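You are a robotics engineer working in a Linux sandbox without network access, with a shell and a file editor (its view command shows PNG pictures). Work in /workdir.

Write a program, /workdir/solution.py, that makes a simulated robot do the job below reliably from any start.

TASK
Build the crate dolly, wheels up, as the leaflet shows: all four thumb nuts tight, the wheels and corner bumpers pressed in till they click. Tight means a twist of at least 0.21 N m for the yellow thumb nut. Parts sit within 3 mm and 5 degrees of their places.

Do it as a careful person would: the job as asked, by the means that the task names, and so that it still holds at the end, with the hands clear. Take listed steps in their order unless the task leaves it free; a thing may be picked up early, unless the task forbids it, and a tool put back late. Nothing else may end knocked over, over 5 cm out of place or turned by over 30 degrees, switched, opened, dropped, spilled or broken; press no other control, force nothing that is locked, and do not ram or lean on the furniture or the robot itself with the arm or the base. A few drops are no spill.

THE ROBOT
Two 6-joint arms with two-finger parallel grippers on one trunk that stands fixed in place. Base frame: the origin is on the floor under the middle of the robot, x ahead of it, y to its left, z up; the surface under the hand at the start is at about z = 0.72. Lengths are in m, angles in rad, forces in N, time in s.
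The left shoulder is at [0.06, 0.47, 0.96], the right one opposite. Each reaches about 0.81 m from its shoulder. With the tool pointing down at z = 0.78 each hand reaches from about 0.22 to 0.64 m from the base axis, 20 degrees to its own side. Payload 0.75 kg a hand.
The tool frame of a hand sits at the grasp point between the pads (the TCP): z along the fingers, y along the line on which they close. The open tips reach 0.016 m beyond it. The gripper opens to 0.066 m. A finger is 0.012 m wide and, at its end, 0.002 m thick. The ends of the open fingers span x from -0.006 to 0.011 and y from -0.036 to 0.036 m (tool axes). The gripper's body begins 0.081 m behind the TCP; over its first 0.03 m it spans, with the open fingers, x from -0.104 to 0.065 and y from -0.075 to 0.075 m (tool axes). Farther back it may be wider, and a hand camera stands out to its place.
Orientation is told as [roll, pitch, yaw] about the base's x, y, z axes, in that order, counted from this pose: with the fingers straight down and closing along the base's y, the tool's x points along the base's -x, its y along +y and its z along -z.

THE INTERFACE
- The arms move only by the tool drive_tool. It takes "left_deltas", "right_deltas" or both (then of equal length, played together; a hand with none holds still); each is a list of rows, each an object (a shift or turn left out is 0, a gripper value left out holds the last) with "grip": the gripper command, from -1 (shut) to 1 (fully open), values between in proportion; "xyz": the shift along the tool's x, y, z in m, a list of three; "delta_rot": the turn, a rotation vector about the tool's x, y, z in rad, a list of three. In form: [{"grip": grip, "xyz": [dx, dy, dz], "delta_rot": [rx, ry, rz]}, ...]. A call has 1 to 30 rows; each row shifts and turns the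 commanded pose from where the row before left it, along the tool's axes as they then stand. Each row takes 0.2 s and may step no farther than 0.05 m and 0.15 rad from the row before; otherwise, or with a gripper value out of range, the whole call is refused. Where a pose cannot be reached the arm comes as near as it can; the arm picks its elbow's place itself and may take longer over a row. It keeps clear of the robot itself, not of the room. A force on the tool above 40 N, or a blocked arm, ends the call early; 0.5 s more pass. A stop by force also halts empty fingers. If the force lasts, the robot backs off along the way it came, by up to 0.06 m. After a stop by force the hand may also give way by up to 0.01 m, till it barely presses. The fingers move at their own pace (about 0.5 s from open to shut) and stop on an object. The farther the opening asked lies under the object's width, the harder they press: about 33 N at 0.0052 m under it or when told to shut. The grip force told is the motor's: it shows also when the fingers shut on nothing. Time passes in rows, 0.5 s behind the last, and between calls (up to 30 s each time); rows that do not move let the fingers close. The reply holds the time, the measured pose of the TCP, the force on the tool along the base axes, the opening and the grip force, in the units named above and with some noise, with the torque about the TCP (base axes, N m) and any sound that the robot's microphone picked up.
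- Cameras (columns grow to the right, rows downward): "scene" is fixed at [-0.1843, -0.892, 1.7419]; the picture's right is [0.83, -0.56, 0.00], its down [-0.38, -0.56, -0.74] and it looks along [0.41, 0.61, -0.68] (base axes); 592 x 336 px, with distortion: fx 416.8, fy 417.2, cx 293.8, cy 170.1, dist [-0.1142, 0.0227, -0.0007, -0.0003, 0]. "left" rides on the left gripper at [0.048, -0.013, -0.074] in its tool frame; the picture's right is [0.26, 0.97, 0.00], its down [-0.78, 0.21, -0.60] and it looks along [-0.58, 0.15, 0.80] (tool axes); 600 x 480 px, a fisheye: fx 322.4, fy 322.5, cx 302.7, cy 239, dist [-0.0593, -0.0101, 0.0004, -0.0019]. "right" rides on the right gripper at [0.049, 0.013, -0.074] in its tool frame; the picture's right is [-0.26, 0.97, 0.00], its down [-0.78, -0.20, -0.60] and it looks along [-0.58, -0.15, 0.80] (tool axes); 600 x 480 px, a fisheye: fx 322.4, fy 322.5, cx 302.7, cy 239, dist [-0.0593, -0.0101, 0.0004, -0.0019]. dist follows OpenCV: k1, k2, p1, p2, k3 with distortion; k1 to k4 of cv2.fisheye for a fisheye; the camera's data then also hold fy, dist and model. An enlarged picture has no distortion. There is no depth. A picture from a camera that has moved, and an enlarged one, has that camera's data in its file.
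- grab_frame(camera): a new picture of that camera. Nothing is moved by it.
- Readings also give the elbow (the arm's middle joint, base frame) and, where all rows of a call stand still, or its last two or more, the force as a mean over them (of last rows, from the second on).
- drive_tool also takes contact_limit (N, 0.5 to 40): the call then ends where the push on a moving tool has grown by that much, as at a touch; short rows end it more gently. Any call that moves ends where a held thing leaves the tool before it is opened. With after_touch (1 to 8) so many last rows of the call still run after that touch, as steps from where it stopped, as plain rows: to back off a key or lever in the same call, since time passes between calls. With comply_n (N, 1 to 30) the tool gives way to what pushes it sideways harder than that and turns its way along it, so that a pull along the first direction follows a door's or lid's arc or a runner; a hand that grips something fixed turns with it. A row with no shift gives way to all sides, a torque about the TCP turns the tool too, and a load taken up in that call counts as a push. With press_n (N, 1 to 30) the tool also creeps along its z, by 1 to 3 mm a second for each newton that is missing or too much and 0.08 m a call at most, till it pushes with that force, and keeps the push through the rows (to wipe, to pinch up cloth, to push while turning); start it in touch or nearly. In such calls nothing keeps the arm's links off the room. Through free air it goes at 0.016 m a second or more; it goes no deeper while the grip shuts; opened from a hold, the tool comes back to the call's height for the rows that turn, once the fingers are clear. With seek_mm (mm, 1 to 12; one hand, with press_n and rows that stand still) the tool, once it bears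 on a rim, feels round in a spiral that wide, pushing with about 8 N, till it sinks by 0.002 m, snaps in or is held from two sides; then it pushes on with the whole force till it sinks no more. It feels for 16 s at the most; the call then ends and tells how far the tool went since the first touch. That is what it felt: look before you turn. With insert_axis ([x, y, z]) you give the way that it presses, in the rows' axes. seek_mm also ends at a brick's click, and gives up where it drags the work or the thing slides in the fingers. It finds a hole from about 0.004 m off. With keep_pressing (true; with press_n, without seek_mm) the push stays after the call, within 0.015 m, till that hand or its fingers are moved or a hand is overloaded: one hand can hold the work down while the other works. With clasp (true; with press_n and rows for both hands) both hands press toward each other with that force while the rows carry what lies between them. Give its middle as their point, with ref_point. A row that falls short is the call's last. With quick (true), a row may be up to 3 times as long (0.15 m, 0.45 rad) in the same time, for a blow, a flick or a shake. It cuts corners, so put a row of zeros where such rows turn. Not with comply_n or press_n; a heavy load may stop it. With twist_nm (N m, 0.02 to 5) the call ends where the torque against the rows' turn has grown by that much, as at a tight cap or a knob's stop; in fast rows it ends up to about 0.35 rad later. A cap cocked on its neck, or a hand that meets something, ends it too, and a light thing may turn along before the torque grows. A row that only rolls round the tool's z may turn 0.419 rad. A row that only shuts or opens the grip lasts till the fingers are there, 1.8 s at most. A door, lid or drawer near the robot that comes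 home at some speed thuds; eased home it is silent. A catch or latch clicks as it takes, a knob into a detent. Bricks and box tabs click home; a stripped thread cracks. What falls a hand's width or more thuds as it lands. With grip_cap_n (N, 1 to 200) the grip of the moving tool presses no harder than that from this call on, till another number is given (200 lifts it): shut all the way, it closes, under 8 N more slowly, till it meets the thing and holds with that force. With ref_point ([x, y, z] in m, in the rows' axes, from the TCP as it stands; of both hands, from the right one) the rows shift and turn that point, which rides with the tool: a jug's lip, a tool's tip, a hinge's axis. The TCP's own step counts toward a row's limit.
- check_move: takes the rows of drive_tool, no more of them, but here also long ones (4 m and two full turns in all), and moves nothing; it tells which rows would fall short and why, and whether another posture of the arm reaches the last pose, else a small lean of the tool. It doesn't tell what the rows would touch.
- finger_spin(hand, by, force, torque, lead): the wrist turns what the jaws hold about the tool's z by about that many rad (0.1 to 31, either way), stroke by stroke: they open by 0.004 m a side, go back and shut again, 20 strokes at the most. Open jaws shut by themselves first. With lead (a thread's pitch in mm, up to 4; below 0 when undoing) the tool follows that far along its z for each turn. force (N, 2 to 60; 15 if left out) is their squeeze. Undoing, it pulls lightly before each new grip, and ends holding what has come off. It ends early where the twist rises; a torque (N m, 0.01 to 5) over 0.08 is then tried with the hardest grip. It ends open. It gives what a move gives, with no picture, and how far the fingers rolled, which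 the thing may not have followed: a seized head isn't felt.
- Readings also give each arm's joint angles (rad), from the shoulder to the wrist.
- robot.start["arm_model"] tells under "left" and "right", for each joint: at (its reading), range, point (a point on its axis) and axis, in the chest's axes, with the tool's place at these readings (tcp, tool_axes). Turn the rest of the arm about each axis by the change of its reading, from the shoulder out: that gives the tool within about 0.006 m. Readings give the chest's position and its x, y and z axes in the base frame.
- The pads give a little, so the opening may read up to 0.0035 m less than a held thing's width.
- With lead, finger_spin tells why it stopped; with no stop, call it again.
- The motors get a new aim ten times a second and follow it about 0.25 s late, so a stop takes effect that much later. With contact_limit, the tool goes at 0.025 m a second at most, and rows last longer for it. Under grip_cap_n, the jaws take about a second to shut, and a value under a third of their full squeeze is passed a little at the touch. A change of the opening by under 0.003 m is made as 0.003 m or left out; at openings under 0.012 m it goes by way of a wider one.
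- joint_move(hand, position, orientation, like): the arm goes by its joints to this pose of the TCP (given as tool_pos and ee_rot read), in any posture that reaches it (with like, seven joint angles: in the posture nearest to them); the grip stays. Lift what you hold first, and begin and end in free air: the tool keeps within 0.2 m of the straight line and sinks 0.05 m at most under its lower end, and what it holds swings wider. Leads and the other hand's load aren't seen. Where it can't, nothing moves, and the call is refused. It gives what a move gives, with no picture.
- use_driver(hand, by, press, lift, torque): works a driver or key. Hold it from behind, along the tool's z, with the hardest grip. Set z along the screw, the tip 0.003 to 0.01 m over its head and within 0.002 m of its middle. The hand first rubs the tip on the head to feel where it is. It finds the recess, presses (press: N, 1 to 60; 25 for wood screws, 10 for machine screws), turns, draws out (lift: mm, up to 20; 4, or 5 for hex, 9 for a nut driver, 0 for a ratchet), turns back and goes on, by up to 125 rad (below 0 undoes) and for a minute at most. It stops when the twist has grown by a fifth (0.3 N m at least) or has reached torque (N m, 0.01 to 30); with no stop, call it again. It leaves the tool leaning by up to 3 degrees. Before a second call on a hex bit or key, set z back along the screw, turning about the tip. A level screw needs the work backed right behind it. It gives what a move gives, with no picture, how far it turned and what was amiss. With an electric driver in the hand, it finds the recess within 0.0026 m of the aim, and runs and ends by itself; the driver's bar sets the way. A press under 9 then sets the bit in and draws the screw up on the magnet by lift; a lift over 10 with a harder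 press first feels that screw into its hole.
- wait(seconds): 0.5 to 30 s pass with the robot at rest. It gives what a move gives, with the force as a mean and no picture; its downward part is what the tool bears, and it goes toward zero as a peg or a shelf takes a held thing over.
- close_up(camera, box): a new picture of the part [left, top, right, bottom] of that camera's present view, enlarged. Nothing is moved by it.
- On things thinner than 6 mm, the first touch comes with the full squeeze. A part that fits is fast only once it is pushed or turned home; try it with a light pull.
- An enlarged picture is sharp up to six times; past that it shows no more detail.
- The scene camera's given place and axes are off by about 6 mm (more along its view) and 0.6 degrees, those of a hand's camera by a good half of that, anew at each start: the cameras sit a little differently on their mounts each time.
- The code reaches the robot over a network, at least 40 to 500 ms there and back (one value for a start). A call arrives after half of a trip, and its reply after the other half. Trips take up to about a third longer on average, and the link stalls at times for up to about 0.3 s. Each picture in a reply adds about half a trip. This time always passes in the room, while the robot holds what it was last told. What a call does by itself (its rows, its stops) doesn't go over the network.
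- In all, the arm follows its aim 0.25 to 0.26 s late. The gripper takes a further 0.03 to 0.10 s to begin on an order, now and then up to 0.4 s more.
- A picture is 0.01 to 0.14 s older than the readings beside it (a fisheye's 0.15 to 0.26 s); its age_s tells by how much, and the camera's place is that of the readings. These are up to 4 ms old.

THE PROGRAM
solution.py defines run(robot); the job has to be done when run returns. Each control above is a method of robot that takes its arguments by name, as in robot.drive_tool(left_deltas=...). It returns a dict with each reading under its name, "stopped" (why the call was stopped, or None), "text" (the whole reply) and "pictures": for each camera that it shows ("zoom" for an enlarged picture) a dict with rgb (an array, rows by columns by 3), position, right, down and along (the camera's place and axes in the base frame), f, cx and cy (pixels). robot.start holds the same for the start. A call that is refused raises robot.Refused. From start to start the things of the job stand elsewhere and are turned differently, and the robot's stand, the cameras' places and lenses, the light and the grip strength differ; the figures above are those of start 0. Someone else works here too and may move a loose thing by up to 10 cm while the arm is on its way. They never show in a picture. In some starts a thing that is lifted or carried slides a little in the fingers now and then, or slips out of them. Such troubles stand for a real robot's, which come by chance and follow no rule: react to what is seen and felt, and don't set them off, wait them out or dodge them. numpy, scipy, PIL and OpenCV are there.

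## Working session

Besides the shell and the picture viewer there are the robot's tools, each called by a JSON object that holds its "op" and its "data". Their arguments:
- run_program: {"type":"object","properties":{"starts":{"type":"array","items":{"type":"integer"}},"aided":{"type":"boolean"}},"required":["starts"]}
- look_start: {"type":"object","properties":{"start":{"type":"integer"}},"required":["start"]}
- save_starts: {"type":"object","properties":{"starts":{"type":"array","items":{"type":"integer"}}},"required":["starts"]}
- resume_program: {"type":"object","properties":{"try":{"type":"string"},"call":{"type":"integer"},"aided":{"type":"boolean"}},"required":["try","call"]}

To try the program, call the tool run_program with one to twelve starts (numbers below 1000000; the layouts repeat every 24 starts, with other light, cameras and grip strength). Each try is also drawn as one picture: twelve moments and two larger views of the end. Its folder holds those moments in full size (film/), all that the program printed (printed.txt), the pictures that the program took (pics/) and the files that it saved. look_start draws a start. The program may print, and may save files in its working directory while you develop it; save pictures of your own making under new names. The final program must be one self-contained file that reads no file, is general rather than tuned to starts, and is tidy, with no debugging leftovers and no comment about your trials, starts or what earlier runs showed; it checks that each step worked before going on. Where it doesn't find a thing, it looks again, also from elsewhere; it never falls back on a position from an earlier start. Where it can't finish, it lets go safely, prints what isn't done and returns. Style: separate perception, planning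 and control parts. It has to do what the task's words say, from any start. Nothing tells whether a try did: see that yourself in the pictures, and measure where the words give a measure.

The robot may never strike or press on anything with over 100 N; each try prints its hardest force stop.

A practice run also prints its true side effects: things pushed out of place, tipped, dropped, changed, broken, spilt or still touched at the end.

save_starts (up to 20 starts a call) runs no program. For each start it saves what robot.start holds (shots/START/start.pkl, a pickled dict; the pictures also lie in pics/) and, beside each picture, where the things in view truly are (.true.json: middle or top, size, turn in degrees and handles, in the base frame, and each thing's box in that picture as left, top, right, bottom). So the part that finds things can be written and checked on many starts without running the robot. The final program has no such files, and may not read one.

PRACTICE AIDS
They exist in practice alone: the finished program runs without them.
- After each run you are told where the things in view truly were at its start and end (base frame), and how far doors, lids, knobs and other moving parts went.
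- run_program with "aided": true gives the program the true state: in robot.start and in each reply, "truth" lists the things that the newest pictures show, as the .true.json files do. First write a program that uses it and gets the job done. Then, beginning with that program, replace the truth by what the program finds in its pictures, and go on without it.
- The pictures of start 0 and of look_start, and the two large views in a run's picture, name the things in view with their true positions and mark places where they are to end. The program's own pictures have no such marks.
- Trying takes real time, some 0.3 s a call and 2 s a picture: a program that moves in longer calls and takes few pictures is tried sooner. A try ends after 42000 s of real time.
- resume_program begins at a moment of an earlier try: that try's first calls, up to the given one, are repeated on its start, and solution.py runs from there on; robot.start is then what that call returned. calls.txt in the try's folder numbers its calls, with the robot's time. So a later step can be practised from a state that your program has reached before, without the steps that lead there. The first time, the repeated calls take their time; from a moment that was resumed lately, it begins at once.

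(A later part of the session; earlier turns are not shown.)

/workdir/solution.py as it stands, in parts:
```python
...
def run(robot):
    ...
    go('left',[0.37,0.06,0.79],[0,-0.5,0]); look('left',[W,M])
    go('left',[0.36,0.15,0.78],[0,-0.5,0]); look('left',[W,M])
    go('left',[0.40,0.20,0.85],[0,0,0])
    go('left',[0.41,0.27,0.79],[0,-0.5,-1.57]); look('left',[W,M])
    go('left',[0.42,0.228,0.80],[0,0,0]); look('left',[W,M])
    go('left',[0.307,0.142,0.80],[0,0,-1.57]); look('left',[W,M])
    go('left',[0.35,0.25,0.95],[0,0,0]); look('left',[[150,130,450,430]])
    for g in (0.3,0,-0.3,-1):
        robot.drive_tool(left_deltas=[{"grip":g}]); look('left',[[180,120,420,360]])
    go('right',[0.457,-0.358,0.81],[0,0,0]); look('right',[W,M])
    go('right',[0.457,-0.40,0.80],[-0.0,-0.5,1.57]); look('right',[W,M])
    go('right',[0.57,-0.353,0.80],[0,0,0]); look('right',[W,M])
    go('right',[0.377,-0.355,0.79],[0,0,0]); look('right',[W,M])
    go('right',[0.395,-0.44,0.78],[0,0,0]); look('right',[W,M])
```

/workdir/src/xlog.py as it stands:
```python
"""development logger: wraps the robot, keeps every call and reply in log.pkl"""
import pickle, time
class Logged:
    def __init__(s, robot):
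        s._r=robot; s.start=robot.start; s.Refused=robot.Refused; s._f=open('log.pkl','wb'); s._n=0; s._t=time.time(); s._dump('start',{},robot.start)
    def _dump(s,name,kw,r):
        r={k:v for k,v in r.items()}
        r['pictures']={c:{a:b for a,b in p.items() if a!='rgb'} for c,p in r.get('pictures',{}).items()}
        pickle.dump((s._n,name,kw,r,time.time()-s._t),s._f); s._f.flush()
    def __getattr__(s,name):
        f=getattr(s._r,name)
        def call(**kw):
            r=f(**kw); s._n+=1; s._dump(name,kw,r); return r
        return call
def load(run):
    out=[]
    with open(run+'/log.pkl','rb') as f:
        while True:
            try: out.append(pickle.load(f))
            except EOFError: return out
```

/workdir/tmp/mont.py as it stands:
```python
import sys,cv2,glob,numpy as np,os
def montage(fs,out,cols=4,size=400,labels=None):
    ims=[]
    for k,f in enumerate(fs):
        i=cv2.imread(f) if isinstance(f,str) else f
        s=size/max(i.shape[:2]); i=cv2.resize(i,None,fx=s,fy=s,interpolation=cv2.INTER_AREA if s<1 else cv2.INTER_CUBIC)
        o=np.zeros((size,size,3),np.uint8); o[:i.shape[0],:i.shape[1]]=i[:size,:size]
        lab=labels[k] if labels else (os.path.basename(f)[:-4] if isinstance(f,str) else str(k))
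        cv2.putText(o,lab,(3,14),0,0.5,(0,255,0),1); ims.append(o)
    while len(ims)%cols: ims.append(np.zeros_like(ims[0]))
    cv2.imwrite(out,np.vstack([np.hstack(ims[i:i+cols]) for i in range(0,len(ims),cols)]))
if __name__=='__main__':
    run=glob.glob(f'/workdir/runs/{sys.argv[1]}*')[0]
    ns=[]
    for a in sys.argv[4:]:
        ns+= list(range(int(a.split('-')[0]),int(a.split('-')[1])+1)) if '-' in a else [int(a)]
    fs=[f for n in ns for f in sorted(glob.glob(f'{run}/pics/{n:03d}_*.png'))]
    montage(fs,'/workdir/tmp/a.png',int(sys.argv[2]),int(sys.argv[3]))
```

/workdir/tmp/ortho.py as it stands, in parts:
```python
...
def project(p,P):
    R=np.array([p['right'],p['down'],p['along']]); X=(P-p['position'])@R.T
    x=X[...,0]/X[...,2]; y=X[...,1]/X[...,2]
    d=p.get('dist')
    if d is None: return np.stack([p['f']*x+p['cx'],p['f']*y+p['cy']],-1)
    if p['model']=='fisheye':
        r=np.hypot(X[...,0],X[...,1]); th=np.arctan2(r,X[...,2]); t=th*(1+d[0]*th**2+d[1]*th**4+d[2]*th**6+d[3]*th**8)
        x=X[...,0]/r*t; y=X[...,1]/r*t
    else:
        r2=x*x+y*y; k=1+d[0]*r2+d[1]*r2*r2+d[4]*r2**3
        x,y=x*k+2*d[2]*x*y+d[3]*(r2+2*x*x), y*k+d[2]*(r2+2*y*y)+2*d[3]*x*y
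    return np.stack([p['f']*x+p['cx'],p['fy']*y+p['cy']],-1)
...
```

View /workdir/tmp/a.png

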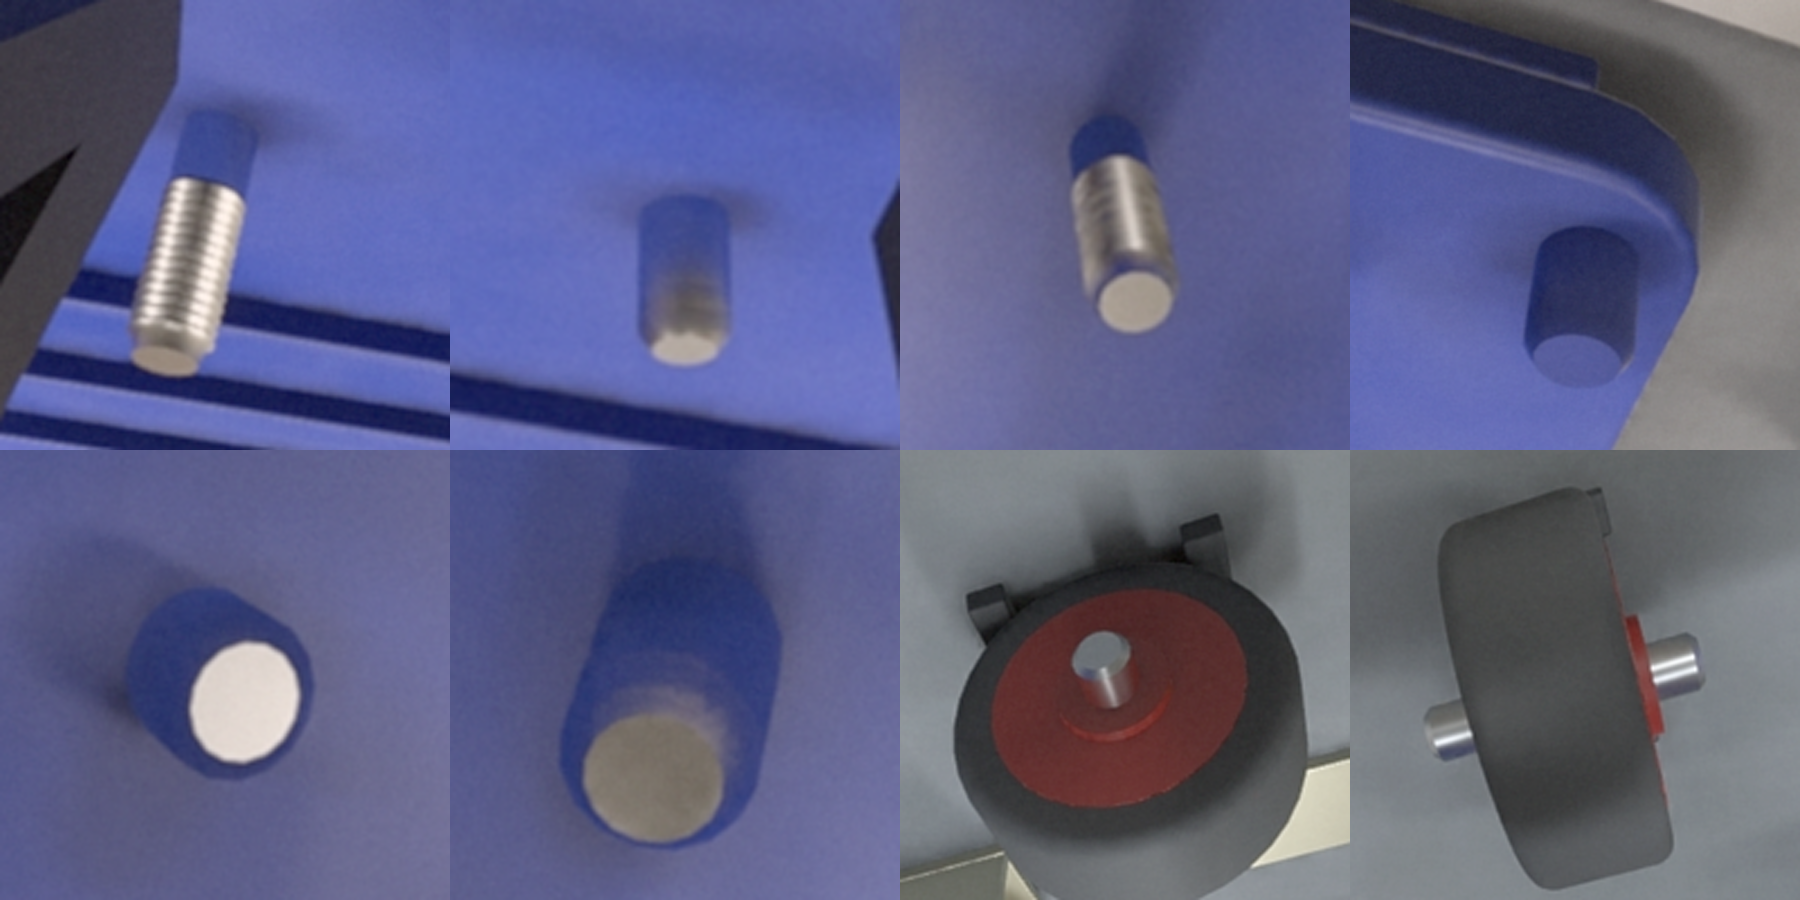

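```bash
cd /workdir; cat > src/p0_base.py <<'EOF'
import math

import cv2
import numpy as np
from scipy.spatial import ConvexHull
from scipy.spatial.transform import Rotation

MM = 0.001
DEG = math.pi / 180
EX, EY, EZ = np.eye(3)


# ======================================================================
# Rigid motions
# ======================================================================

def unit(v):
    v = np.asarray(v, float)
    return v / np.maximum(np.linalg.norm(v, axis=-1, keepdims=True), 1e-12)


def turn(vector):
    return cv2.Rodrigues(np.array(vector, float))[0]


def turn_vector(matrix):
    return Rotation.from_matrix(matrix[:3, :3]).as_rotvec()


def pose(position=(0, 0, 0), axes=None):
    out = np.eye(4)
    out[:3, 3] = position
    if axes is not None:
        out[:3, :3] = axes
    return out


def inverse(frame):
    return pose(-frame[:3, :3].T @ frame[:3, 3], frame[:3, :3].T)


def carry(frame, points):
    return np.asarray(points, float) @ frame[:3, :3].T + frame[:3, 3]


def shifted(frame, shift):
    return pose(frame[:3, 3] + shift, frame[:3, :3])


def twisted(frame, twist, pivot=None):
    """The frame turned by twist[3:] about the pivot, then shifted by twist[:3]."""
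    pivot = frame[:3, 3] if pivot is None else pivot
    spin = turn(twist[3:])
    return pose(pivot + spin @ (frame[:3, 3] - pivot) + twist[:3], spin @ frame[:3, :3])


def twist_between(start, end):
    return np.r_[end[:3, 3] - start[:3, 3], turn_vector(end[:3, :3] @ start[:3, :3].T)]


def angle_between(a, b):
    return math.atan2(np.linalg.norm(np.cross(a, b)), np.dot(a, b))


def turn_onto(a, b):
    """The least rotation that takes direction a to direction b."""
    return turn(unit(np.cross(a, b)) * angle_between(a, b))


def wrapped(angle, period=2 * math.pi):
    return (angle + period / 2) % period - period / 2
EOF
cat > src/p1_shape.py <<'EOF'
from p0_base import *
# ======================================================================
# Shapes: edges to match in pictures, and convex solids
# ======================================================================

class Solid:
    """A convex body, as the planes that bound it."""

    def __init__(self, corners):
        corners = np.asarray(corners, float).reshape(-1, 3)
        planes = ConvexHull(corners).equations
        self.planes = planes[np.unique(planes.round(4), axis=0, return_index=True)[1]]
        self.centre = (corners.min(0) + corners.max(0)) / 2
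        self.radius = np.linalg.norm(corners - self.centre, axis=1).max()

    def hides(self, eye, points, margin):
        """Which points lie behind the body, grown by the margin, as seen from the eye."""
        rays = points - eye
        along = np.clip(rays @ (self.centre - eye) / (rays * rays).sum(1), 0, 1)
        miss = eye + along[:, None] * rays - self.centre
        hidden = (miss * miss).sum(1) < (self.radius + max(margin, 0)) ** 2
        if hidden.any():
            height = self.planes[:, :3] @ eye + self.planes[:, 3] - margin
            slope = rays[hidden] @ self.planes[:, :3].T
            cross = -height / np.where(np.abs(slope) < 1e-12, 1e-12, slope)
            enter = np.where(slope <= -1e-12, cross, 0).max(1)
            leave = np.where(slope > -1e-12, cross, 1).min(1)
            hidden[hidden] = enter < np.minimum(leave, 1)
        return hidden

    def distance(self, points):
        return (points @ self.planes[:, :3].T + self.planes[:, 3]).max(1)


class Shape:
    """Points on the edges of a thing, each with its direction and the two faces that meet there."""

    def __init__(self, step=1.0 * MM):
        self.step = step
        self.edges = np.zeros((0, 13))
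        self.solids = []

    def counts(self, lengths):
        return np.maximum(1, np.round(lengths / self.step)).astype(int)

    def add_edges(self, start, end, face_a, face_b, sharp):
        start, end, face_a, face_b = (
            np.reshape(v, (-1, 3)) for v in np.broadcast_arrays(start, end, face_a, face_b))
        counts = self.counts(np.linalg.norm(end - start, axis=1))
        index = np.repeat(np.arange(len(counts)), counts)
        share = np.concatenate([(np.arange(n) + 0.5) / n for n in counts])[:, None]
        points = start[index] + share * (end - start)[index]
        rows = np.c_[points, unit(end - start)[index], face_a[index], face_b[index],
                     np.full(len(index), float(sharp))]
        self.edges = np.vstack([self.edges, rows])

    def loft(self, rings, sharp_rings, sharp_sides=False, solid=True):
        """A body through closed rings that run anticlockwise about the way from first to last."""
        rings = np.asarray(rings, float)
        following = np.roll(rings, -1, axis=1)
        faces = unit(np.cross(following[:-1] + following[1:] - rings[:-1] - rings[1:],
                              rings[1:] - rings[:-1]))
        cap = unit(np.cross(rings[0], following[0]).sum(0))
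        bands = [-cap, *faces, cap]
        for k, ring in enumerate(rings):
            self.add_edges(ring, following[k], bands[k], bands[k + 1], k in sharp_rings)
        self.add_edges(rings[:-1], rings[1:], np.roll(faces, 1, axis=1), faces, sharp_sides)
        if solid:
            self.solids.append(Solid(rings[:, ::max(1, rings.shape[1] // 16)]))

    def lathe(self, profile, sharp_rings, frame=np.eye(4), solid=True):
        """A round body about z, from (radius, height) pairs."""
        self.loft([carry(frame, circle(r, z)) for r, z in profile], sharp_rings, solid=solid)

    def prism(self, outline, low, high, frame=np.eye(4), solid=True):
        rings = [carry(frame, [(x, y, z) for x, y in outline]) for z in (low, high)]
        self.loft(rings, (0, 1), sharp_sides=True, solid=solid)

    def box(self, low, high):
        outline = [low[:2], (high[0], low[1]), high[:2], (low[0], high[1])]
        self.prism(outline, low[2], high[2])

    def mark(self, radius, frame):
        """A circle on a face: the rim of a hole or the border of a colour."""
        ring = carry(frame, circle(radius, 0))
        self.add_edges(ring, np.roll(ring, -1, axis=0), frame[:3, 2], frame[:3, 2], True)

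    def outline(self, eye):
        """The edge points that face the eye, and their directions."""
        sight = eye - self.edges[:, :3]
        a = (sight * self.edges[:, 6:9]).sum(1) > 0
        b = (sight * self.edges[:, 9:12]).sum(1) > 0
        shown = self.edges[(a != b) | (a & (self.edges[:, 12] > 0))]
        return shown[:, :3], shown[:, 3:6]


def circle(radius, height, count=48):
    angles = np.arange(count) * 2 * math.pi / count
    return np.c_[radius * np.cos(angles), radius * np.sin(angles), np.full(count, height)]


def rounded_rectangle(half_x, half_y, radius, height):
    ring = []
    for k, (sx, sy) in enumerate(((1, 1), (-1, 1), (-1, -1), (1, -1))):
        for angle in (k + np.linspace(0, 1, 8)) * math.pi / 2:
            ring.append((sx * (half_x - radius) + radius * math.cos(angle),
                         sy * (half_y - radius) + radius * math.sin(angle), height))
    return np.array(ring)


class Body:
    """A shape at a pose; the margin grows it where it hides other things."""

    def __init__(self, shape, frame, margin=-0.3 * MM):
        self.shape, self.frame, self.margin = shape, frame, margin

    def hides(self, eye, points):
        back = inverse(self.frame)
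        eye, points = carry(back, eye), carry(back, points)
        hidden = np.zeros(len(points), bool)
        for solid in self.shape.solids:
            hidden |= solid.hides(eye, points, self.margin)
        return hidden

    def distance(self, points):
        local = carry(inverse(self.frame), points)
        return np.min([solid.distance(local) for solid in self.shape.solids], axis=0)
EOF
cat > src/p3_view.py <<'EOF'
from p0_base import *
from p1_shape import *
# ======================================================================
# Perception: pictures, and fitting shapes to their edges
# ======================================================================

class View:
    """One picture with its lens and the pose of its camera."""

    BINS = 8

    def __init__(self, picture):
        self.rgb = np.asarray(picture["rgb"])
        self.height, self.width = self.rgb.shape[:2]
        self.model = picture.get("model") if picture.get("dist") is not None else None
        self.dist = picture.get("dist")
        self.focal = np.array([picture["f"], picture.get("fy", picture["f"])], float)
        self.centre = np.array([picture["cx"], picture["cy"]], float) + PIXEL_ORIGIN
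        axes = np.array([picture["right"], picture["down"], picture["along"]], float).T
        self.frame = pose(picture["position"], Rotation.from_matrix(axes).as_matrix())
        self.blockers = []
        self.tone = cv2.GaussianBlur(np.log(self.rgb.astype(np.float32) + 20), (0, 0), 0.8)
        self._maps = {}

    @property
    def eye(self):
        return self.frame[:3, 3]

    def project(self, points):
        local = (np.asarray(points, float) - self.eye) @ self.frame[:3, :3]
        if self.model == "fisheye":
            off_axis = np.maximum(np.hypot(local[..., 0], local[..., 1]), 1e-9)
            angle = np.minimum(np.arctan2(off_axis, local[..., 2]), 1.5)
            flat = local[..., :2] * (self._fisheye(angle) / off_axis)[..., None]
        else:
            flat = local[..., :2] / np.maximum(local[..., 2:], 1e-4)
            if self.model:
                flat = self._radial(flat)
        return flat * self.focal + self.centre

    def _fisheye(self, angle):
        return angle * np.polyval([*self.dist[::-1], 1], angle * angle)

    def _radial(self, flat):
        k1, k2, p1, p2, k3 = self.dist
        x, y = flat[..., 0], flat[..., 1]
        square = np.minimum(x * x + y * y, 1.5)
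        gain = np.polyval([k3, k2, k1, 1], square)
        return np.stack([x * gain + 2 * p1 * x * y + p2 * (square + 2 * x * x),
                         y * gain + 2 * p2 * x * y + p1 * (square + 2 * y * y)], -1)

    def rays(self, pixels):
        flat = (np.asarray(pixels, float) - self.centre) / self.focal
        if self.model == "fisheye":
            radius = np.maximum(np.linalg.norm(flat, axis=-1), 1e-9)
            angles = np.linspace(0, 1.4, 300)
            angle = np.interp(radius, self._fisheye(angles), angles)
            flat = flat * (np.tan(angle) / radius)[..., None]
        elif self.model:
            bent = flat
            for _ in range(8):
                flat = flat + bent - self._radial(flat)
        local = np.concatenate([flat, np.ones_like(flat[..., :1])], -1)
        return unit(local) @ self.frame[:3, :3].T

    def on_level(self, pixels, height):
        rays = self.rays(pixels)
        return self.eye + rays * ((height - self.eye[2]) / np.minimum(rays[..., 2:], -1e-3))

    def contains(self, pixels, border=3):
        inside = ((pixels[..., 0] > border) & (pixels[..., 0] < self.width - 1 - border)
                  & (pixels[..., 1] > border) & (pixels[..., 1] < self.height - 1 - border))
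        if self.model == "fisheye":
            inside &= np.linalg.norm(pixels - self.centre, axis=-1) < 0.49 * self.width
        return inside

    def sees(self, points, bodies=()):
        seen = self.contains(self.project(points))
        for body in (*self.blockers, *bodies):
            if seen.any():
                seen[seen] = ~body.hides(self.eye, points[seen])
        return seen

    def sample(self, image, pixels):
        grid = np.asarray(pixels, np.float32).reshape(len(pixels), -1, 2)
        values = cv2.remap(image, grid, None, cv2.INTER_LINEAR, borderMode=cv2.BORDER_REPLICATE)
        return values.reshape(*np.shape(pixels)[:-1], -1)

    def edge_maps(self, blur):
        """How near each pixel is to an edge, for each direction of the edge's normal."""
        if not self._maps:
            dx = cv2.Sobel(self.tone, cv2.CV_32F, 1, 0) / 8
            dy = cv2.Sobel(self.tone, cv2.CV_32F, 0, 1) / 8
            xx, xy, yy = (dx * dx).mean(2), (dx * dy).mean(2), (dy * dy).mean(2)
            size = np.sqrt(np.hypot(xx - yy, 2 * xy))
            peak = cv2.dilate(size, np.ones((3, 3), np.uint8))
            strength = edge_strength(size) * (size > 0.75 * peak)
            angle = np.arctan2(2 * xy, xx - yy)
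            self._maps[0] = [
                strength * np.clip(2 * np.cos(angle - 2 * math.pi * k / self.BINS) - 1, 0, 1)
                for k in range(self.BINS)]
        if blur not in self._maps:
            disc = cv2.getStructuringElement(cv2.MORPH_ELLIPSE, (2 * (blur // 2) + 1,) * 2)
            maps = np.array([cv2.GaussianBlur(cv2.dilate(m, disc), (0, 0), 0.6 * blur)
                             for m in self._maps[0]])
            maps[:, [0, -1], :] = maps[:, :, [0, -1]] = 0
            self._maps[blur] = maps
        return self._maps[blur]


PIXEL_ORIGIN = 0.0


def edge_strength(gradient):
    """0 for the grain of a picture, towards 1 for a plain edge."""
    square = np.maximum(gradient - 0.006, 0) ** 2
    return square / (square + 0.022 ** 2)


class Outline:
    """The edge points of some bodies that a view shows, spread evenly over the picture."""

    def __init__(self, view, bodies, others=(), spacing=4.0):
        self.view = view
        points, tangents = [], []
        for body in bodies:
            local, direction = body.shape.outline(carry(inverse(body.frame), view.eye))
            points.append(carry(body.frame, local))
            tangents.append(direction @ body.frame[:3, :3].T)
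        points, tangents = np.vstack(points), np.vstack(tangents)
        pixels = view.project(points)
        keep = view.contains(pixels)
        keep &= np.linalg.norm(np.cross(tangents, unit(points - view.eye)), axis=1) > 0.25
        points, tangents, pixels = points[keep], tangents[keep], pixels[keep]
        keep = np.flatnonzero(view.sees(points, (*bodies, *others)))
        cells = (pixels[keep] // spacing).astype(int) @ (1, 4096)
        keep = keep[np.unique(cells, return_index=True)[1]]
        self.points, self.tangents, self.pixels = points[keep], tangents[keep], pixels[keep]
        along = unit(view.project(self.points + 0.1 * MM * self.tangents) - self.pixels)
        self.normals = along[:, ::-1] * (1, -1)

    def __len__(self):
        return len(self.points)

    def flow(self, pivot):
        """Pixels moved by each point per unit of twist about the pivot: (points, 2, 6)."""
        step = 0.05 * MM
        shift = np.stack([self.view.project(self.points + step * axis) - self.pixels
                          for axis in np.eye(3)], -1) / step
        spin = np.cross((self.points - pivot)[:, None, :], shift)
        return np.concatenate([shift, spin], -1)

    def edges_found(self, reach):
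        """Offsets and strengths of the picture's edges along each point's normal."""
        steps = np.arange(-reach - 2, reach + 3, dtype=float)
        across = self.pixels[:, None, :] + steps[None, :, None] * self.normals[:, None, :]
        along = self.normals[:, None, ::-1] * (1, -1)
        left, middle, right = (self.view.sample(self.view.tone, across + k * along)
                               for k in (-1.3, 0, 1.3))
        profile = (left + middle + right) / 3
        normal = np.sqrt(((profile[:, 2:] - profile[:, :-2]) ** 2).mean(2)) / 2
        sideways = np.sqrt(((right - left) ** 2).mean(2))[:, 2:-2] / 2.6
        before, here, after = normal[:, :-2], normal[:, 1:-1], normal[:, 2:]
        peak = (here >= before) & (here > after) & (sideways < 0.6 * here)
        offsets = steps[2:-2] + 0.5 * (before - after) / np.minimum(before - 2 * here + after, -1e-9)
        return np.where(peak, offsets, 0), np.where(peak, edge_strength(here), 0)


class Fit:
    """A fitted motion, how much of the outline bears it out, and how sure it is."""

    def __init__(self, motion, support, count, covariance):
        self.motion, self.support, self.count, self.covariance = motion, support, count, covariance


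def moved_bodies(bodies, motion):
    return [Body(b.shape, motion @ b.frame, b.margin) for b in bodies]


def search_motion(views, bodies, others, pivot, spread, keep=3):
    """Twists that bring the outlines roughly onto edges, best first: a shrinking random search."""
    random = np.random.default_rng(0)
    sets = []
    for view in views:
        outline = Outline(view, bodies, others, spacing=6.0)
        if len(outline):
            pick = random.permutation(len(outline))[:300]
            angle = np.arctan2(outline.normals[pick, 1], outline.normals[pick, 0])
            bins = np.round(angle / math.pi * View.BINS).astype(int) % View.BINS
            flow = (outline.flow(pivot)[pick] @ spread).astype(np.float32)
            sets.append((view, outline.pixels[pick].astype(np.float32), bins, flow))
    if not sets:
        return [np.zeros(6)]
    flows = np.vstack([s[3] for s in sets]).reshape(-1, 6).astype(float)
    gains, modes = np.linalg.eigh(2 * flows.T @ flows / len(flows))
    gains = np.sqrt(np.maximum(gains, 1e-9))

    def score(trials, blur):
        total = 0
        for view, pixels, bins, flow in sets:
            moved = pixels + (trials.astype(np.float32) @ flow.reshape(-1, 6).T).reshape(len(trials), -1, 2)
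            columns = np.clip(moved[..., 0] + 0.5, 0, view.width - 1).astype(np.int32)
            rows = np.clip(moved[..., 1] + 0.5, 0, view.height - 1).astype(np.int32)
            total = total + view.edge_maps(blur)[bins, rows, columns].sum(1)
        return total * 2 / len(flows) - 0.004 * (trials * trials).sum(1)

    def distinct(trials, scores, apart, count):
        scaled, chosen = trials @ modes * gains, []
        scores = scores.copy()
        while len(chosen) < count and scores.max() > -np.inf:
            chosen.append(scores.argmax())
            scores[np.linalg.norm(scaled - scaled[chosen[-1]], axis=1) < apart] = -np.inf
        return trials[chosen]

    blurs = [b for b in (16, 8, 4) if b < 0.8 * gains.max()] + [2]
    trials = np.vstack([np.zeros(6), 1.2 * random.standard_normal((4000, 6))])
    for blur in blurs:
        trials = distinct(trials, score(trials, blur), blur, 16)
        for size in (1.0, 0.7, 0.4):
            steps = random.standard_normal((len(trials), 40, 6)) * np.minimum(size * blur / gains, 0.6)
            steps[:, 0] = 0
            near = trials[:, None] + steps @ modes.T
            best = score(near.reshape(-1, 6), blur).reshape(len(trials), -1).argmax(1)
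            trials = near[np.arange(len(trials)), best]
    return list(distinct(trials, score(trials, 2), 3, keep) @ spread.T)


def refine_motion(views, bodies, others, pivot, spread, twist, widths=(4.0, 2.0, 1.0)):
    """Least squares on the nearest edges, with the spread as the prior."""
    prior = np.linalg.inv(spread @ spread.T)
    information, support, count = prior, 0.0, 0
    for width in widths:
        motion = twisted(np.eye(4), twist, pivot)
        outlines = [Outline(view, moved_bodies(bodies, motion), others) for view in views]
        outlines = [o for o in outlines if len(o)]
        if not outlines:
            break
        rates = np.vstack([np.einsum("ni,nij->nj", o.normals, o.flow(pivot + twist[:3]))
                           for o in outlines])
        found = [o.edges_found(int(2.5 * width) + 1) for o in outlines]
        offsets, strengths = np.vstack([f[0] for f in found]), np.vstack([f[1] for f in found])
        rows, step = np.arange(len(rates)), np.zeros(6)
        for scale in np.geomspace(width, max(0.5 * width, 0.7), 5):
            misses = offsets - (rates @ step)[:, None]
            weights = strengths / (1 + (misses / (1.5 * scale)) ** 2) ** 2
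            best = weights.argmax(1)
            weight, miss = weights[rows, best], misses[rows, best]
            weighted = rates * weight[:, None] / (1.5 * scale) ** 2
            information = prior + weighted.T @ rates
            step = step + np.linalg.solve(information, weighted.T @ miss - prior @ (twist + step))
        twist = np.r_[twist[:3] + step[:3], turn_vector(turn(step[3:]) @ turn(twist[3:]))]
        support, count = float(weight.mean()), len(weight)
    return Fit(twisted(np.eye(4), twist, pivot), support, count, np.linalg.inv(information))


def fit_bodies(views, bodies, pivot, spread, others=(), search=True):
    """The rigid motion of the bodies that lays their outlines on the edges in the views."""
    spread = np.diag(spread) if np.ndim(spread) == 1 else spread
    starts = search_motion(views, bodies, others, pivot, spread) if search else [np.zeros(6)]
    fits = [refine_motion(views, bodies, others, pivot, spread, twist) for twist in starts]
    return max(fits, key=lambda fit: fit.support)
EOF
cat > src/dev.py <<'EOF'
import json,glob,cv2,numpy as np,sys
from p0_base import *
from p1_shape import *
from p3_view import *
def rundir(r): return sorted(glob.glob(f'/workdir/runs/{r}*'))[0]
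def picture(r,n,cam='*'):
    f=glob.glob(f'{rundir(r)}/pics/{n:03d}_{cam}.png')[0]
    p=json.load(open(f[:-4]+'.json')); p['rgb']=cv2.imread(f)[:,:,::-1].copy(); return p
def overlay(view,bodies,others=(),scale=1.0,box=None,gamma=0.75,spacing=3):
    im=(255*(view.rgb[:,:,::-1]/255.)**gamma).astype(np.uint8)
    x0,y0=(box[0],box[1]) if box else (0,0)
    if box: im=im[box[1]:box[3],box[0]:box[2]]
    im=cv2.resize(im,None,fx=scale,fy=scale,interpolation=cv2.INTER_CUBIC)
    if bodies:
        o=Outline(view,bodies,others,spacing=spacing)
        if len(o):
            off,st=o.edges_found(3); w=(st/(1+(off/1.05)**2)**2).max(1)
            for p,ww in zip(o.pixels,w):
                q=((p-(x0,y0)+0.5)*scale-0.5)*16
                cv2.circle(im,(int(q[0]),int(q[1])),12,(0,255,0) if ww>0.3 else (0,0,255),-1,cv2.LINE_AA,4)
    return im
sys.path.insert(0,'/workdir/tmp')
from mont import montage
EOF
cat > tmp/g1.py <<'EOF'
import sys; sys.path.insert(0,'/workdir/src')
from dev import *
import time
def deck(g,S=Shape):
    s=S()
    hx,hy,r,c,t=g['hx'],g['hy'],g['r'],g['c'],g['t']
    s.loft([rounded_rectangle(hx,hy,r,-t),rounded_rectangle(hx,hy,r,-c),rounded_rectangle(hx-c,hy-c,r-c,0)],(0,))
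    for x in (-g['ribx'],0,g['ribx']): s.box((x-g['ribw'],-g['ribl'],0),(x+g['ribw'],g['ribl'],g['ribh']))
    for sx in (-1,1):
        for sy in (-1,1):
            for nm in ('stud','pin','peg'):
                R,h,ch=g[nm+'r'],g[nm+'h'],g[nm+'c']
                s.lathe([(R,0),(R,h-ch),(R-ch,h)],(2,),pose((sx*g['pegx' if nm=='peg' else 'row'],sy*g[nm+'y'],0)))
    return s
G={k:v*MM for k,v in dict(hx=125,hy=200,r=16,c=1.5,t=12,ribx=25,ribw=1.5,ribl=170,ribh=3,row=69,studr=4,studh=30,studc=1,study=74,pinr=4,pinh=14,pinc=1,piny=138,pegr=6,pegh=14,pegc=1,pegx=110,pegy=186).items()}
if __name__=='__main__':
    D=deck(G); ims=[]
    for n in (4,11,16,26):
        v=View(picture('006',n)); b=[Body(D,pose((0.477,-0.03,0.744)))]
        t=time.time()
        f=fit_bodies([v],b,v.eye,np.array([.006]*3+[.03]*3)); print(n,f.support,f.count,time.time()-t,twist_between(b[0].frame,f.motion@b[0].frame).round(4))
        ims.append(overlay(v,moved_bodies(b,f.motion),scale=1.5))
    cv2.imwrite('tmp/a.png',np.vstack([np.hstack(ims[:2]),np.hstack(ims[2:])]))
EOF
python3 tmp/g1.py
```

```text
4 0.3643660958428859 770 0.20888519287109375 [ 0.0087 -0.0064  0.0027  0.0058 -0.0242 -0.0071]
11 0.3495396358023428 1078 0.2347240447998047 [ 0.0036 -0.0047 -0.003   0.0026 -0.0411 -0.011 ]
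16 0.3421744599219844 1378 0.2710556983947754 [ 0.0014 -0.0058 -0.0016  0.0095 -0.0226 -0.0198]
26 0.2939223149863981 991 0.20571446418762207 [ 0.0042 -0.0057  0.001  -0.01   -0.0335 -0.0066]
```

View /workdir/tmp/a.png

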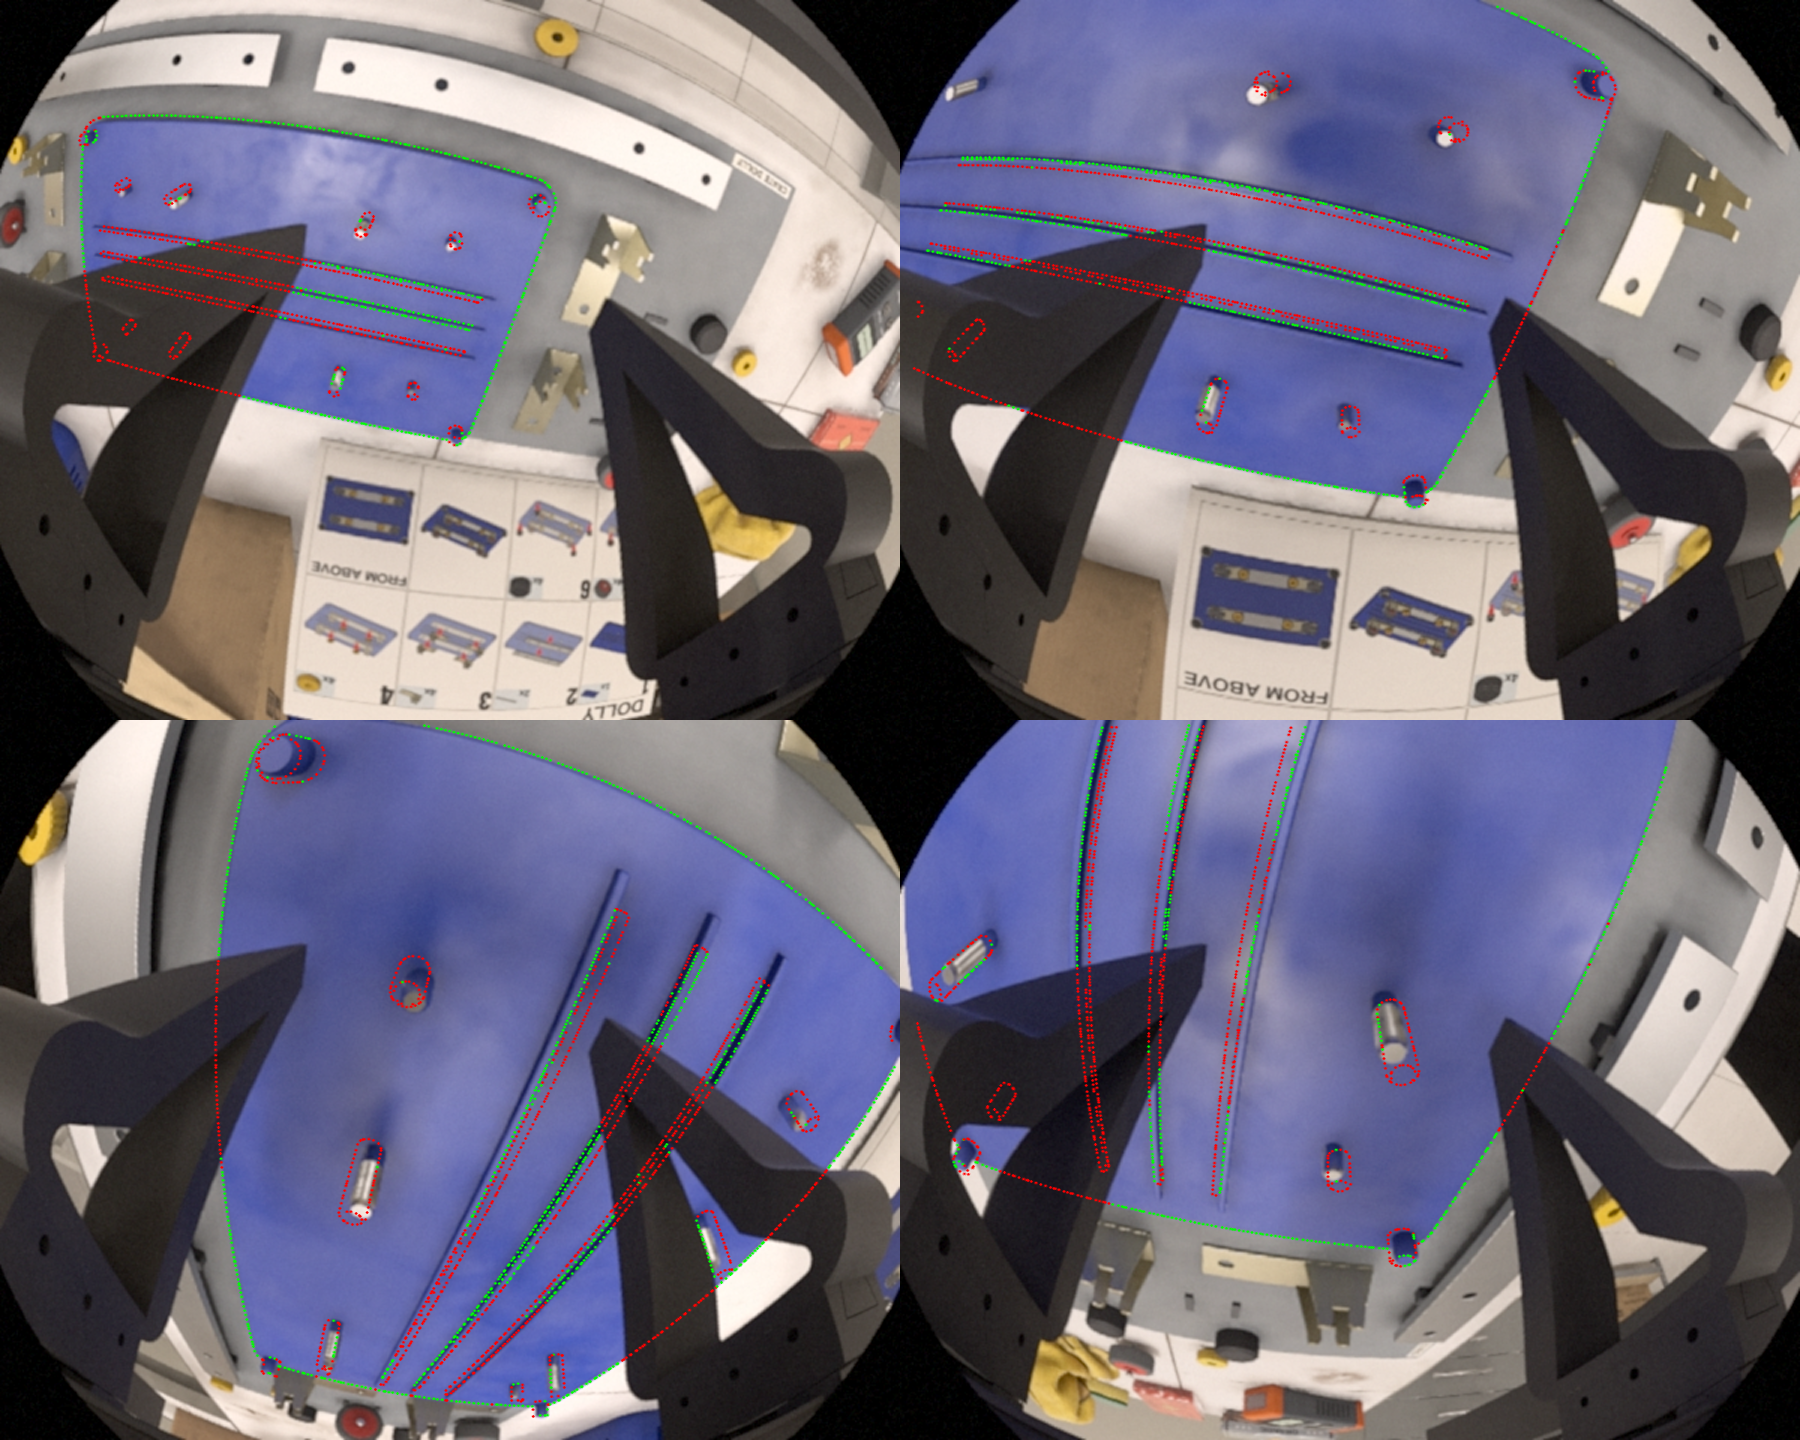

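```bash
cd /workdir; cat > tmp/g2.py <<'EOF'
import sys; sys.path.insert(0,'/workdir/src')
from dev import *
import xlog
L=xlog.load(rundir('006'))
print([ (e[0],e[3]['left_width']) for e in L if e[1]=='drive_tool'])
ims=[]
for n in (63,69,64,70):
    v=View(picture('006',n)); im=overlay(v,[],gamma=0.45,scale=1.4)
    for k in range(0,600,50):
        cv2.putText(im,str(k),(int(k*1.4),10),0,0.4,(0,255,0)); cv2.putText(im,str(k),(0,int(k*1.4)),0,0.4,(0,255,0))
        for j in range(0,600,50): cv2.circle(im,(int(k*1.4),int(j*1.4)),1,(0,255,0),-1)
    ims.append(im)
cv2.imwrite('tmp/a.png',np.vstack([np.hstack(ims[:2]),np.hstack(ims[2:])]))
EOF
python3 tmp/g2.py
```

```text
[(56, 0.043), (59, 0.033), (62, 0.023), (65, 0.0)]
```

View /workdir/tmp/a.png

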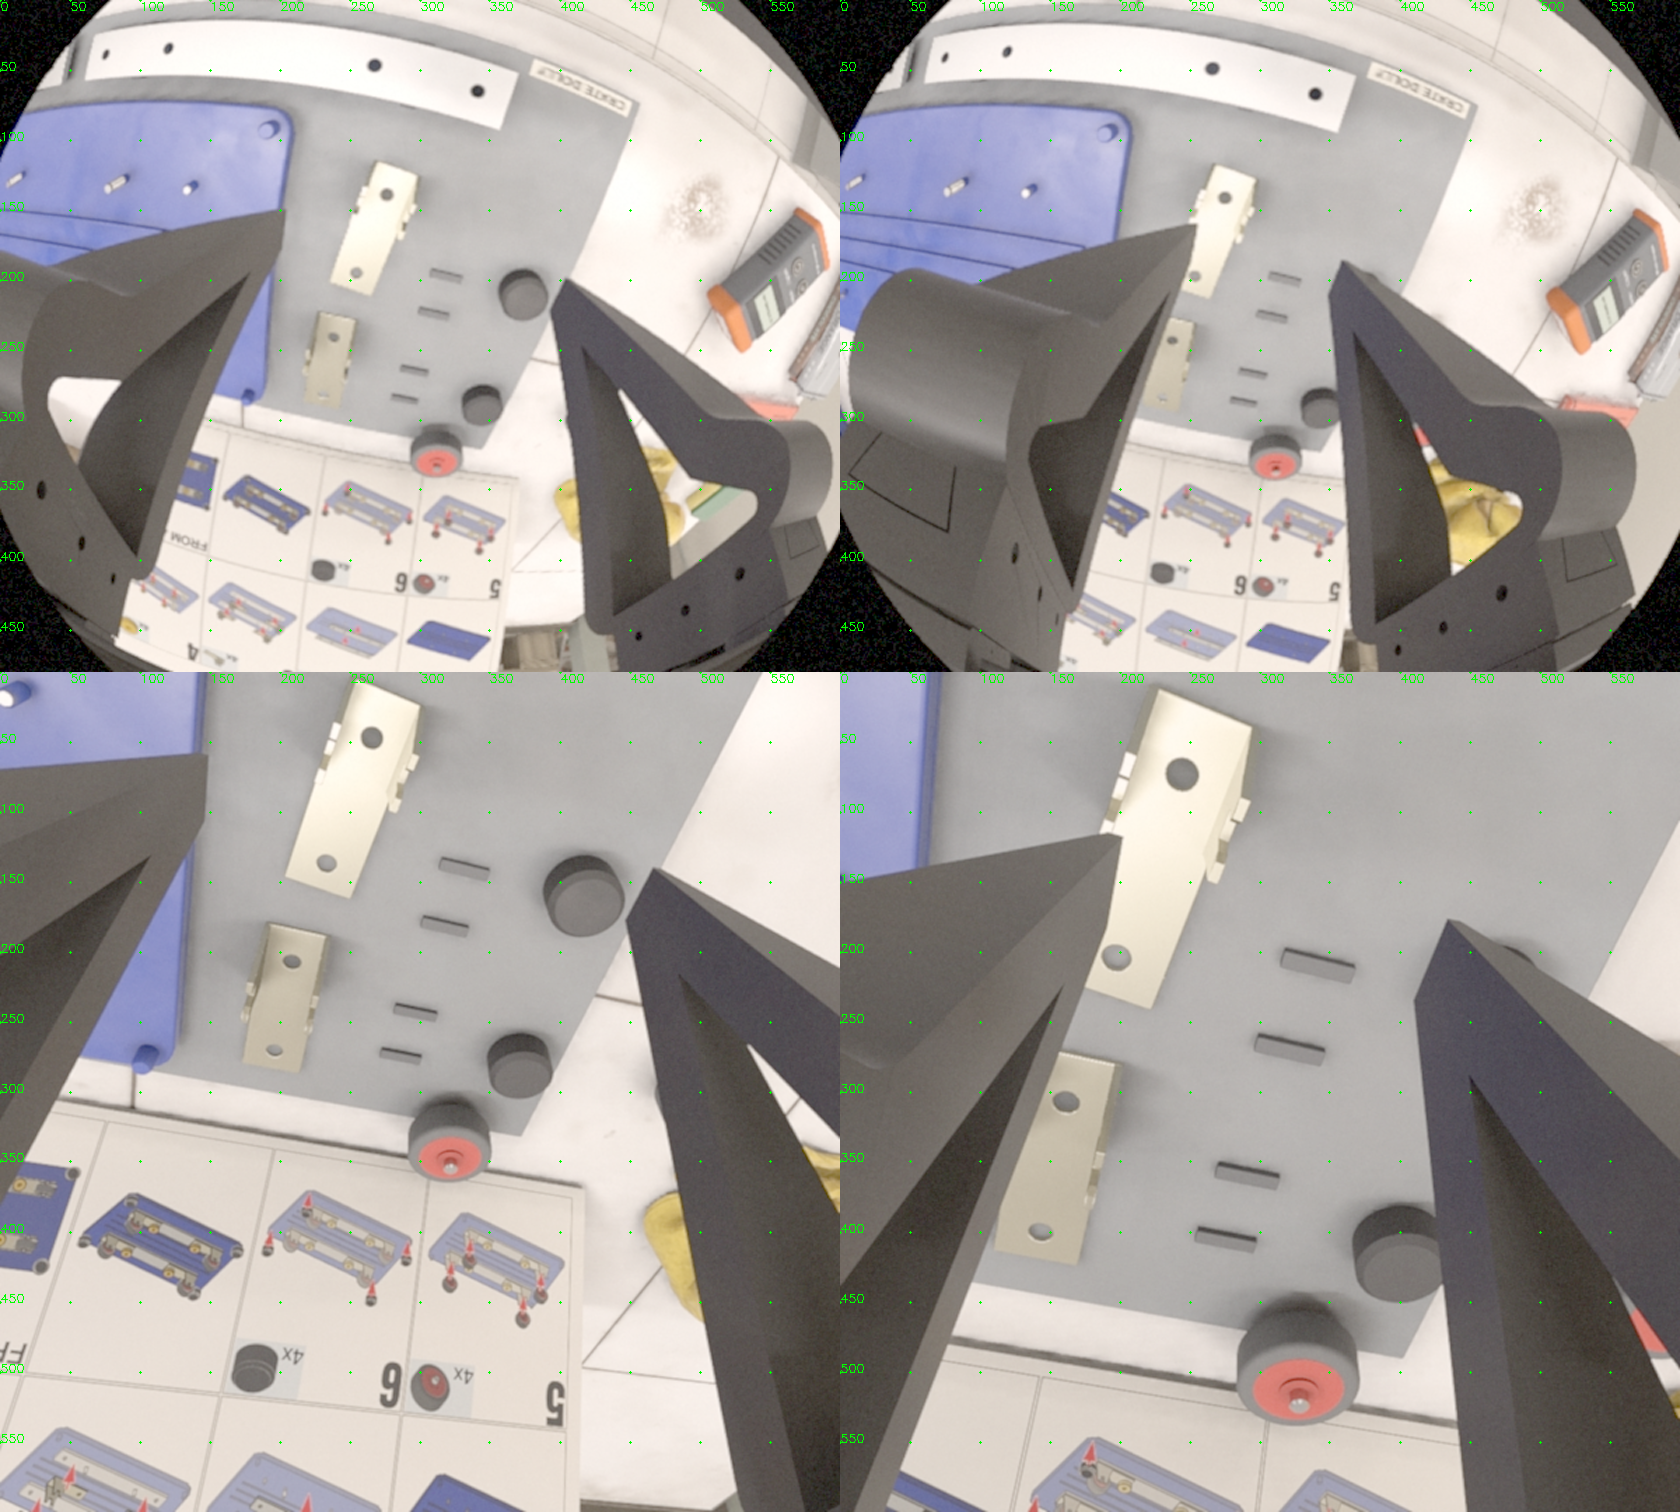

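```bash
cd /workdir; cat > tmp/g3.py <<'EOF'
import sys; sys.path.insert(0,'/workdir/src')
from dev import *
import xlog
np.set_printoptions(precision=1,suppress=True,linewidth=200)
L=xlog.load(rundir('006'))
DOWN=np.diag([-1.,1,-1])
def tool(r,h): return pose(r[h+'_tool_pos'],Rotation.from_euler('xyz',r[h+'_ee_rot']).as_matrix()@DOWN)
# camera in tool
last=None
for e in L:
    r=e[3]
    if 'left_tool_pos' in r: last=r
    for c,p in r['pictures'].items():
        if c in('left','right') and e[0] in (0,8,12,33,38,57,71,76):
            F=pose(p['position'],np.array([p['right'],p['down'],p['along']]).T); X=inverse(tool(last,c))@F
            print(e[0],c,(X[:3,3]*1000),np.round(X[:3,:3].T.ravel(),4).tolist())
            if c=='left': CL=X
def bp(n,pts,y,off):
    v=View(picture('006',n)); v.frame=CL
    r=v.rays((np.array(pts)-off)/1.4); return ((v.eye+r*((y-v.eye[1])/r[:,1:2]))*1000)
print('R open zoom',bp(64,[(654,868),(627,917),(722,1450),(839,1040),(680,975)],.033,(0,672)))
print('L open zoom',bp(64,[(207,754),(205,820),(0,1190),(0,842),(150,855)],-.033,(0,672)))
print('R half zoom',bp(70,[(1449,919),(1414,998),(1465,1510),(1679,1165),(1470,1075)],.0165,(840,672)))
print('L half zoom',bp(70,[(1122,836),(1108,925),(890,1510),(1063,985)],-.0165,(840,672)))
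print('R open',bp(63,[(566,278),(551,314),(585,600),(595,630),(612,640),(700,420),(720,437),(745,445),(775,448),(790,470),(785,505),(770,540),(740,573),(685,610),(638,636),(583,345),(612,615),(755,510),(745,490),(695,472)],.033,(0,0)))
print('L open',bp(63,[(283,209),(283,247),(150,555),(140,578),(128,582),(135,293),(100,303),(60,293),(30,330),(20,380),(41,490),(81,543),(113,578),(250,268),(138,558),(48,395)],-.033,(0,0)))
EOF
python3 tmp/g3.py | tr -s ' \n' ' ' | sed 's/ \([RL] \)/\n\1/g'
```

```text
0 right [ 49.2 12.7 -74.4] [-0.2554, 0.9668, 0.0008, -0.7763, -0.2046, -0.5962, -0.5763, -0.1529, 0.8028] 0 left [ 49. -13. -73.7] [0.256, 0.9667, -0.0001, -0.7761, 0.2055, -0.5964, -0.5764, 0.1529, 0.8026] 57 left [ 48.8 -12.8 -73.9] [0.2561, 0.9666, -0.0005, -0.7763, 0.2054, -0.596, -0.5761, 0.1531, 0.8029]
R open zoom [[ 8.6 33. 16.7] [ -0.8 33. 17.1] [-16.9 33. -50.2] [ 17.6 33. -29.9] [ 4.1 33. -3.8]]
L open zoom [[ 10.1 -33. 14.6] [ -0.5 -33. 16.3] [ -3.7 -33. -42.6] [ 23.8 -33. -36.7] [ 7.2 -33. -8.2]]
R half zoom [[ 8.7 16.5 17. ] [ -1.5 16.5 17.8] [ -9.7 16.5 -36.2] [ 21.2 16.5 -34.6] [ 4.9 16.5 -4.8]]
L half zoom [[ 12.6 -16.5 8.7] [ 0.9 -16.5 13.9] [ 20. -16.5 -58.1] [ 19.4 -16.5 -27.7]]
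R open [[ 8.7 33. 16.8] [ -1.3 33. 15.7] [-15.5 33. -51.2] [-14. 33. -58. ] [ -9.8 33. -61.5] [ 20.5 33. -40.5] [ 22.2 33. -45.2] [ 25. 33. -49.2] [ 28.6 33. -53. ] [ 29.1 33. -56.9] [ 26.7 33. -59.9] [ 23.1 33. -62.1] [ 17.5 33. -63.2] [ 7. 33. -63.2] [ -3.4 33. -63.1] [ 4.5 33. -4. ] [ -8.7 33. -57. ] [ 22.5 33. -57.3] [ 22.3 33. -54. ] [ 16.1 33. -46. ]]
L open [[ 11.5 -33. 11.3] [ 0.1 -33. 16. ] [ -3. -33. -57.7] [ -1.8 -33. -61.7] [ 1.5 -33. -63.6] [ 26.4 -33. -45.6] [ 29. -33. -51. ] [ 32.9 -33. -55.6] [ 32.7 -33. -59.5] [ 30.7 -33. -61.9] [ 23. -33. -65.1] [ 14.4 -33. -65. ] [ 5.7 -33. -64.9] [ 8.3 -33. -8.9] [ 0.5 -33. -59.8] [ 27.5 -33. -59.8]] 
```

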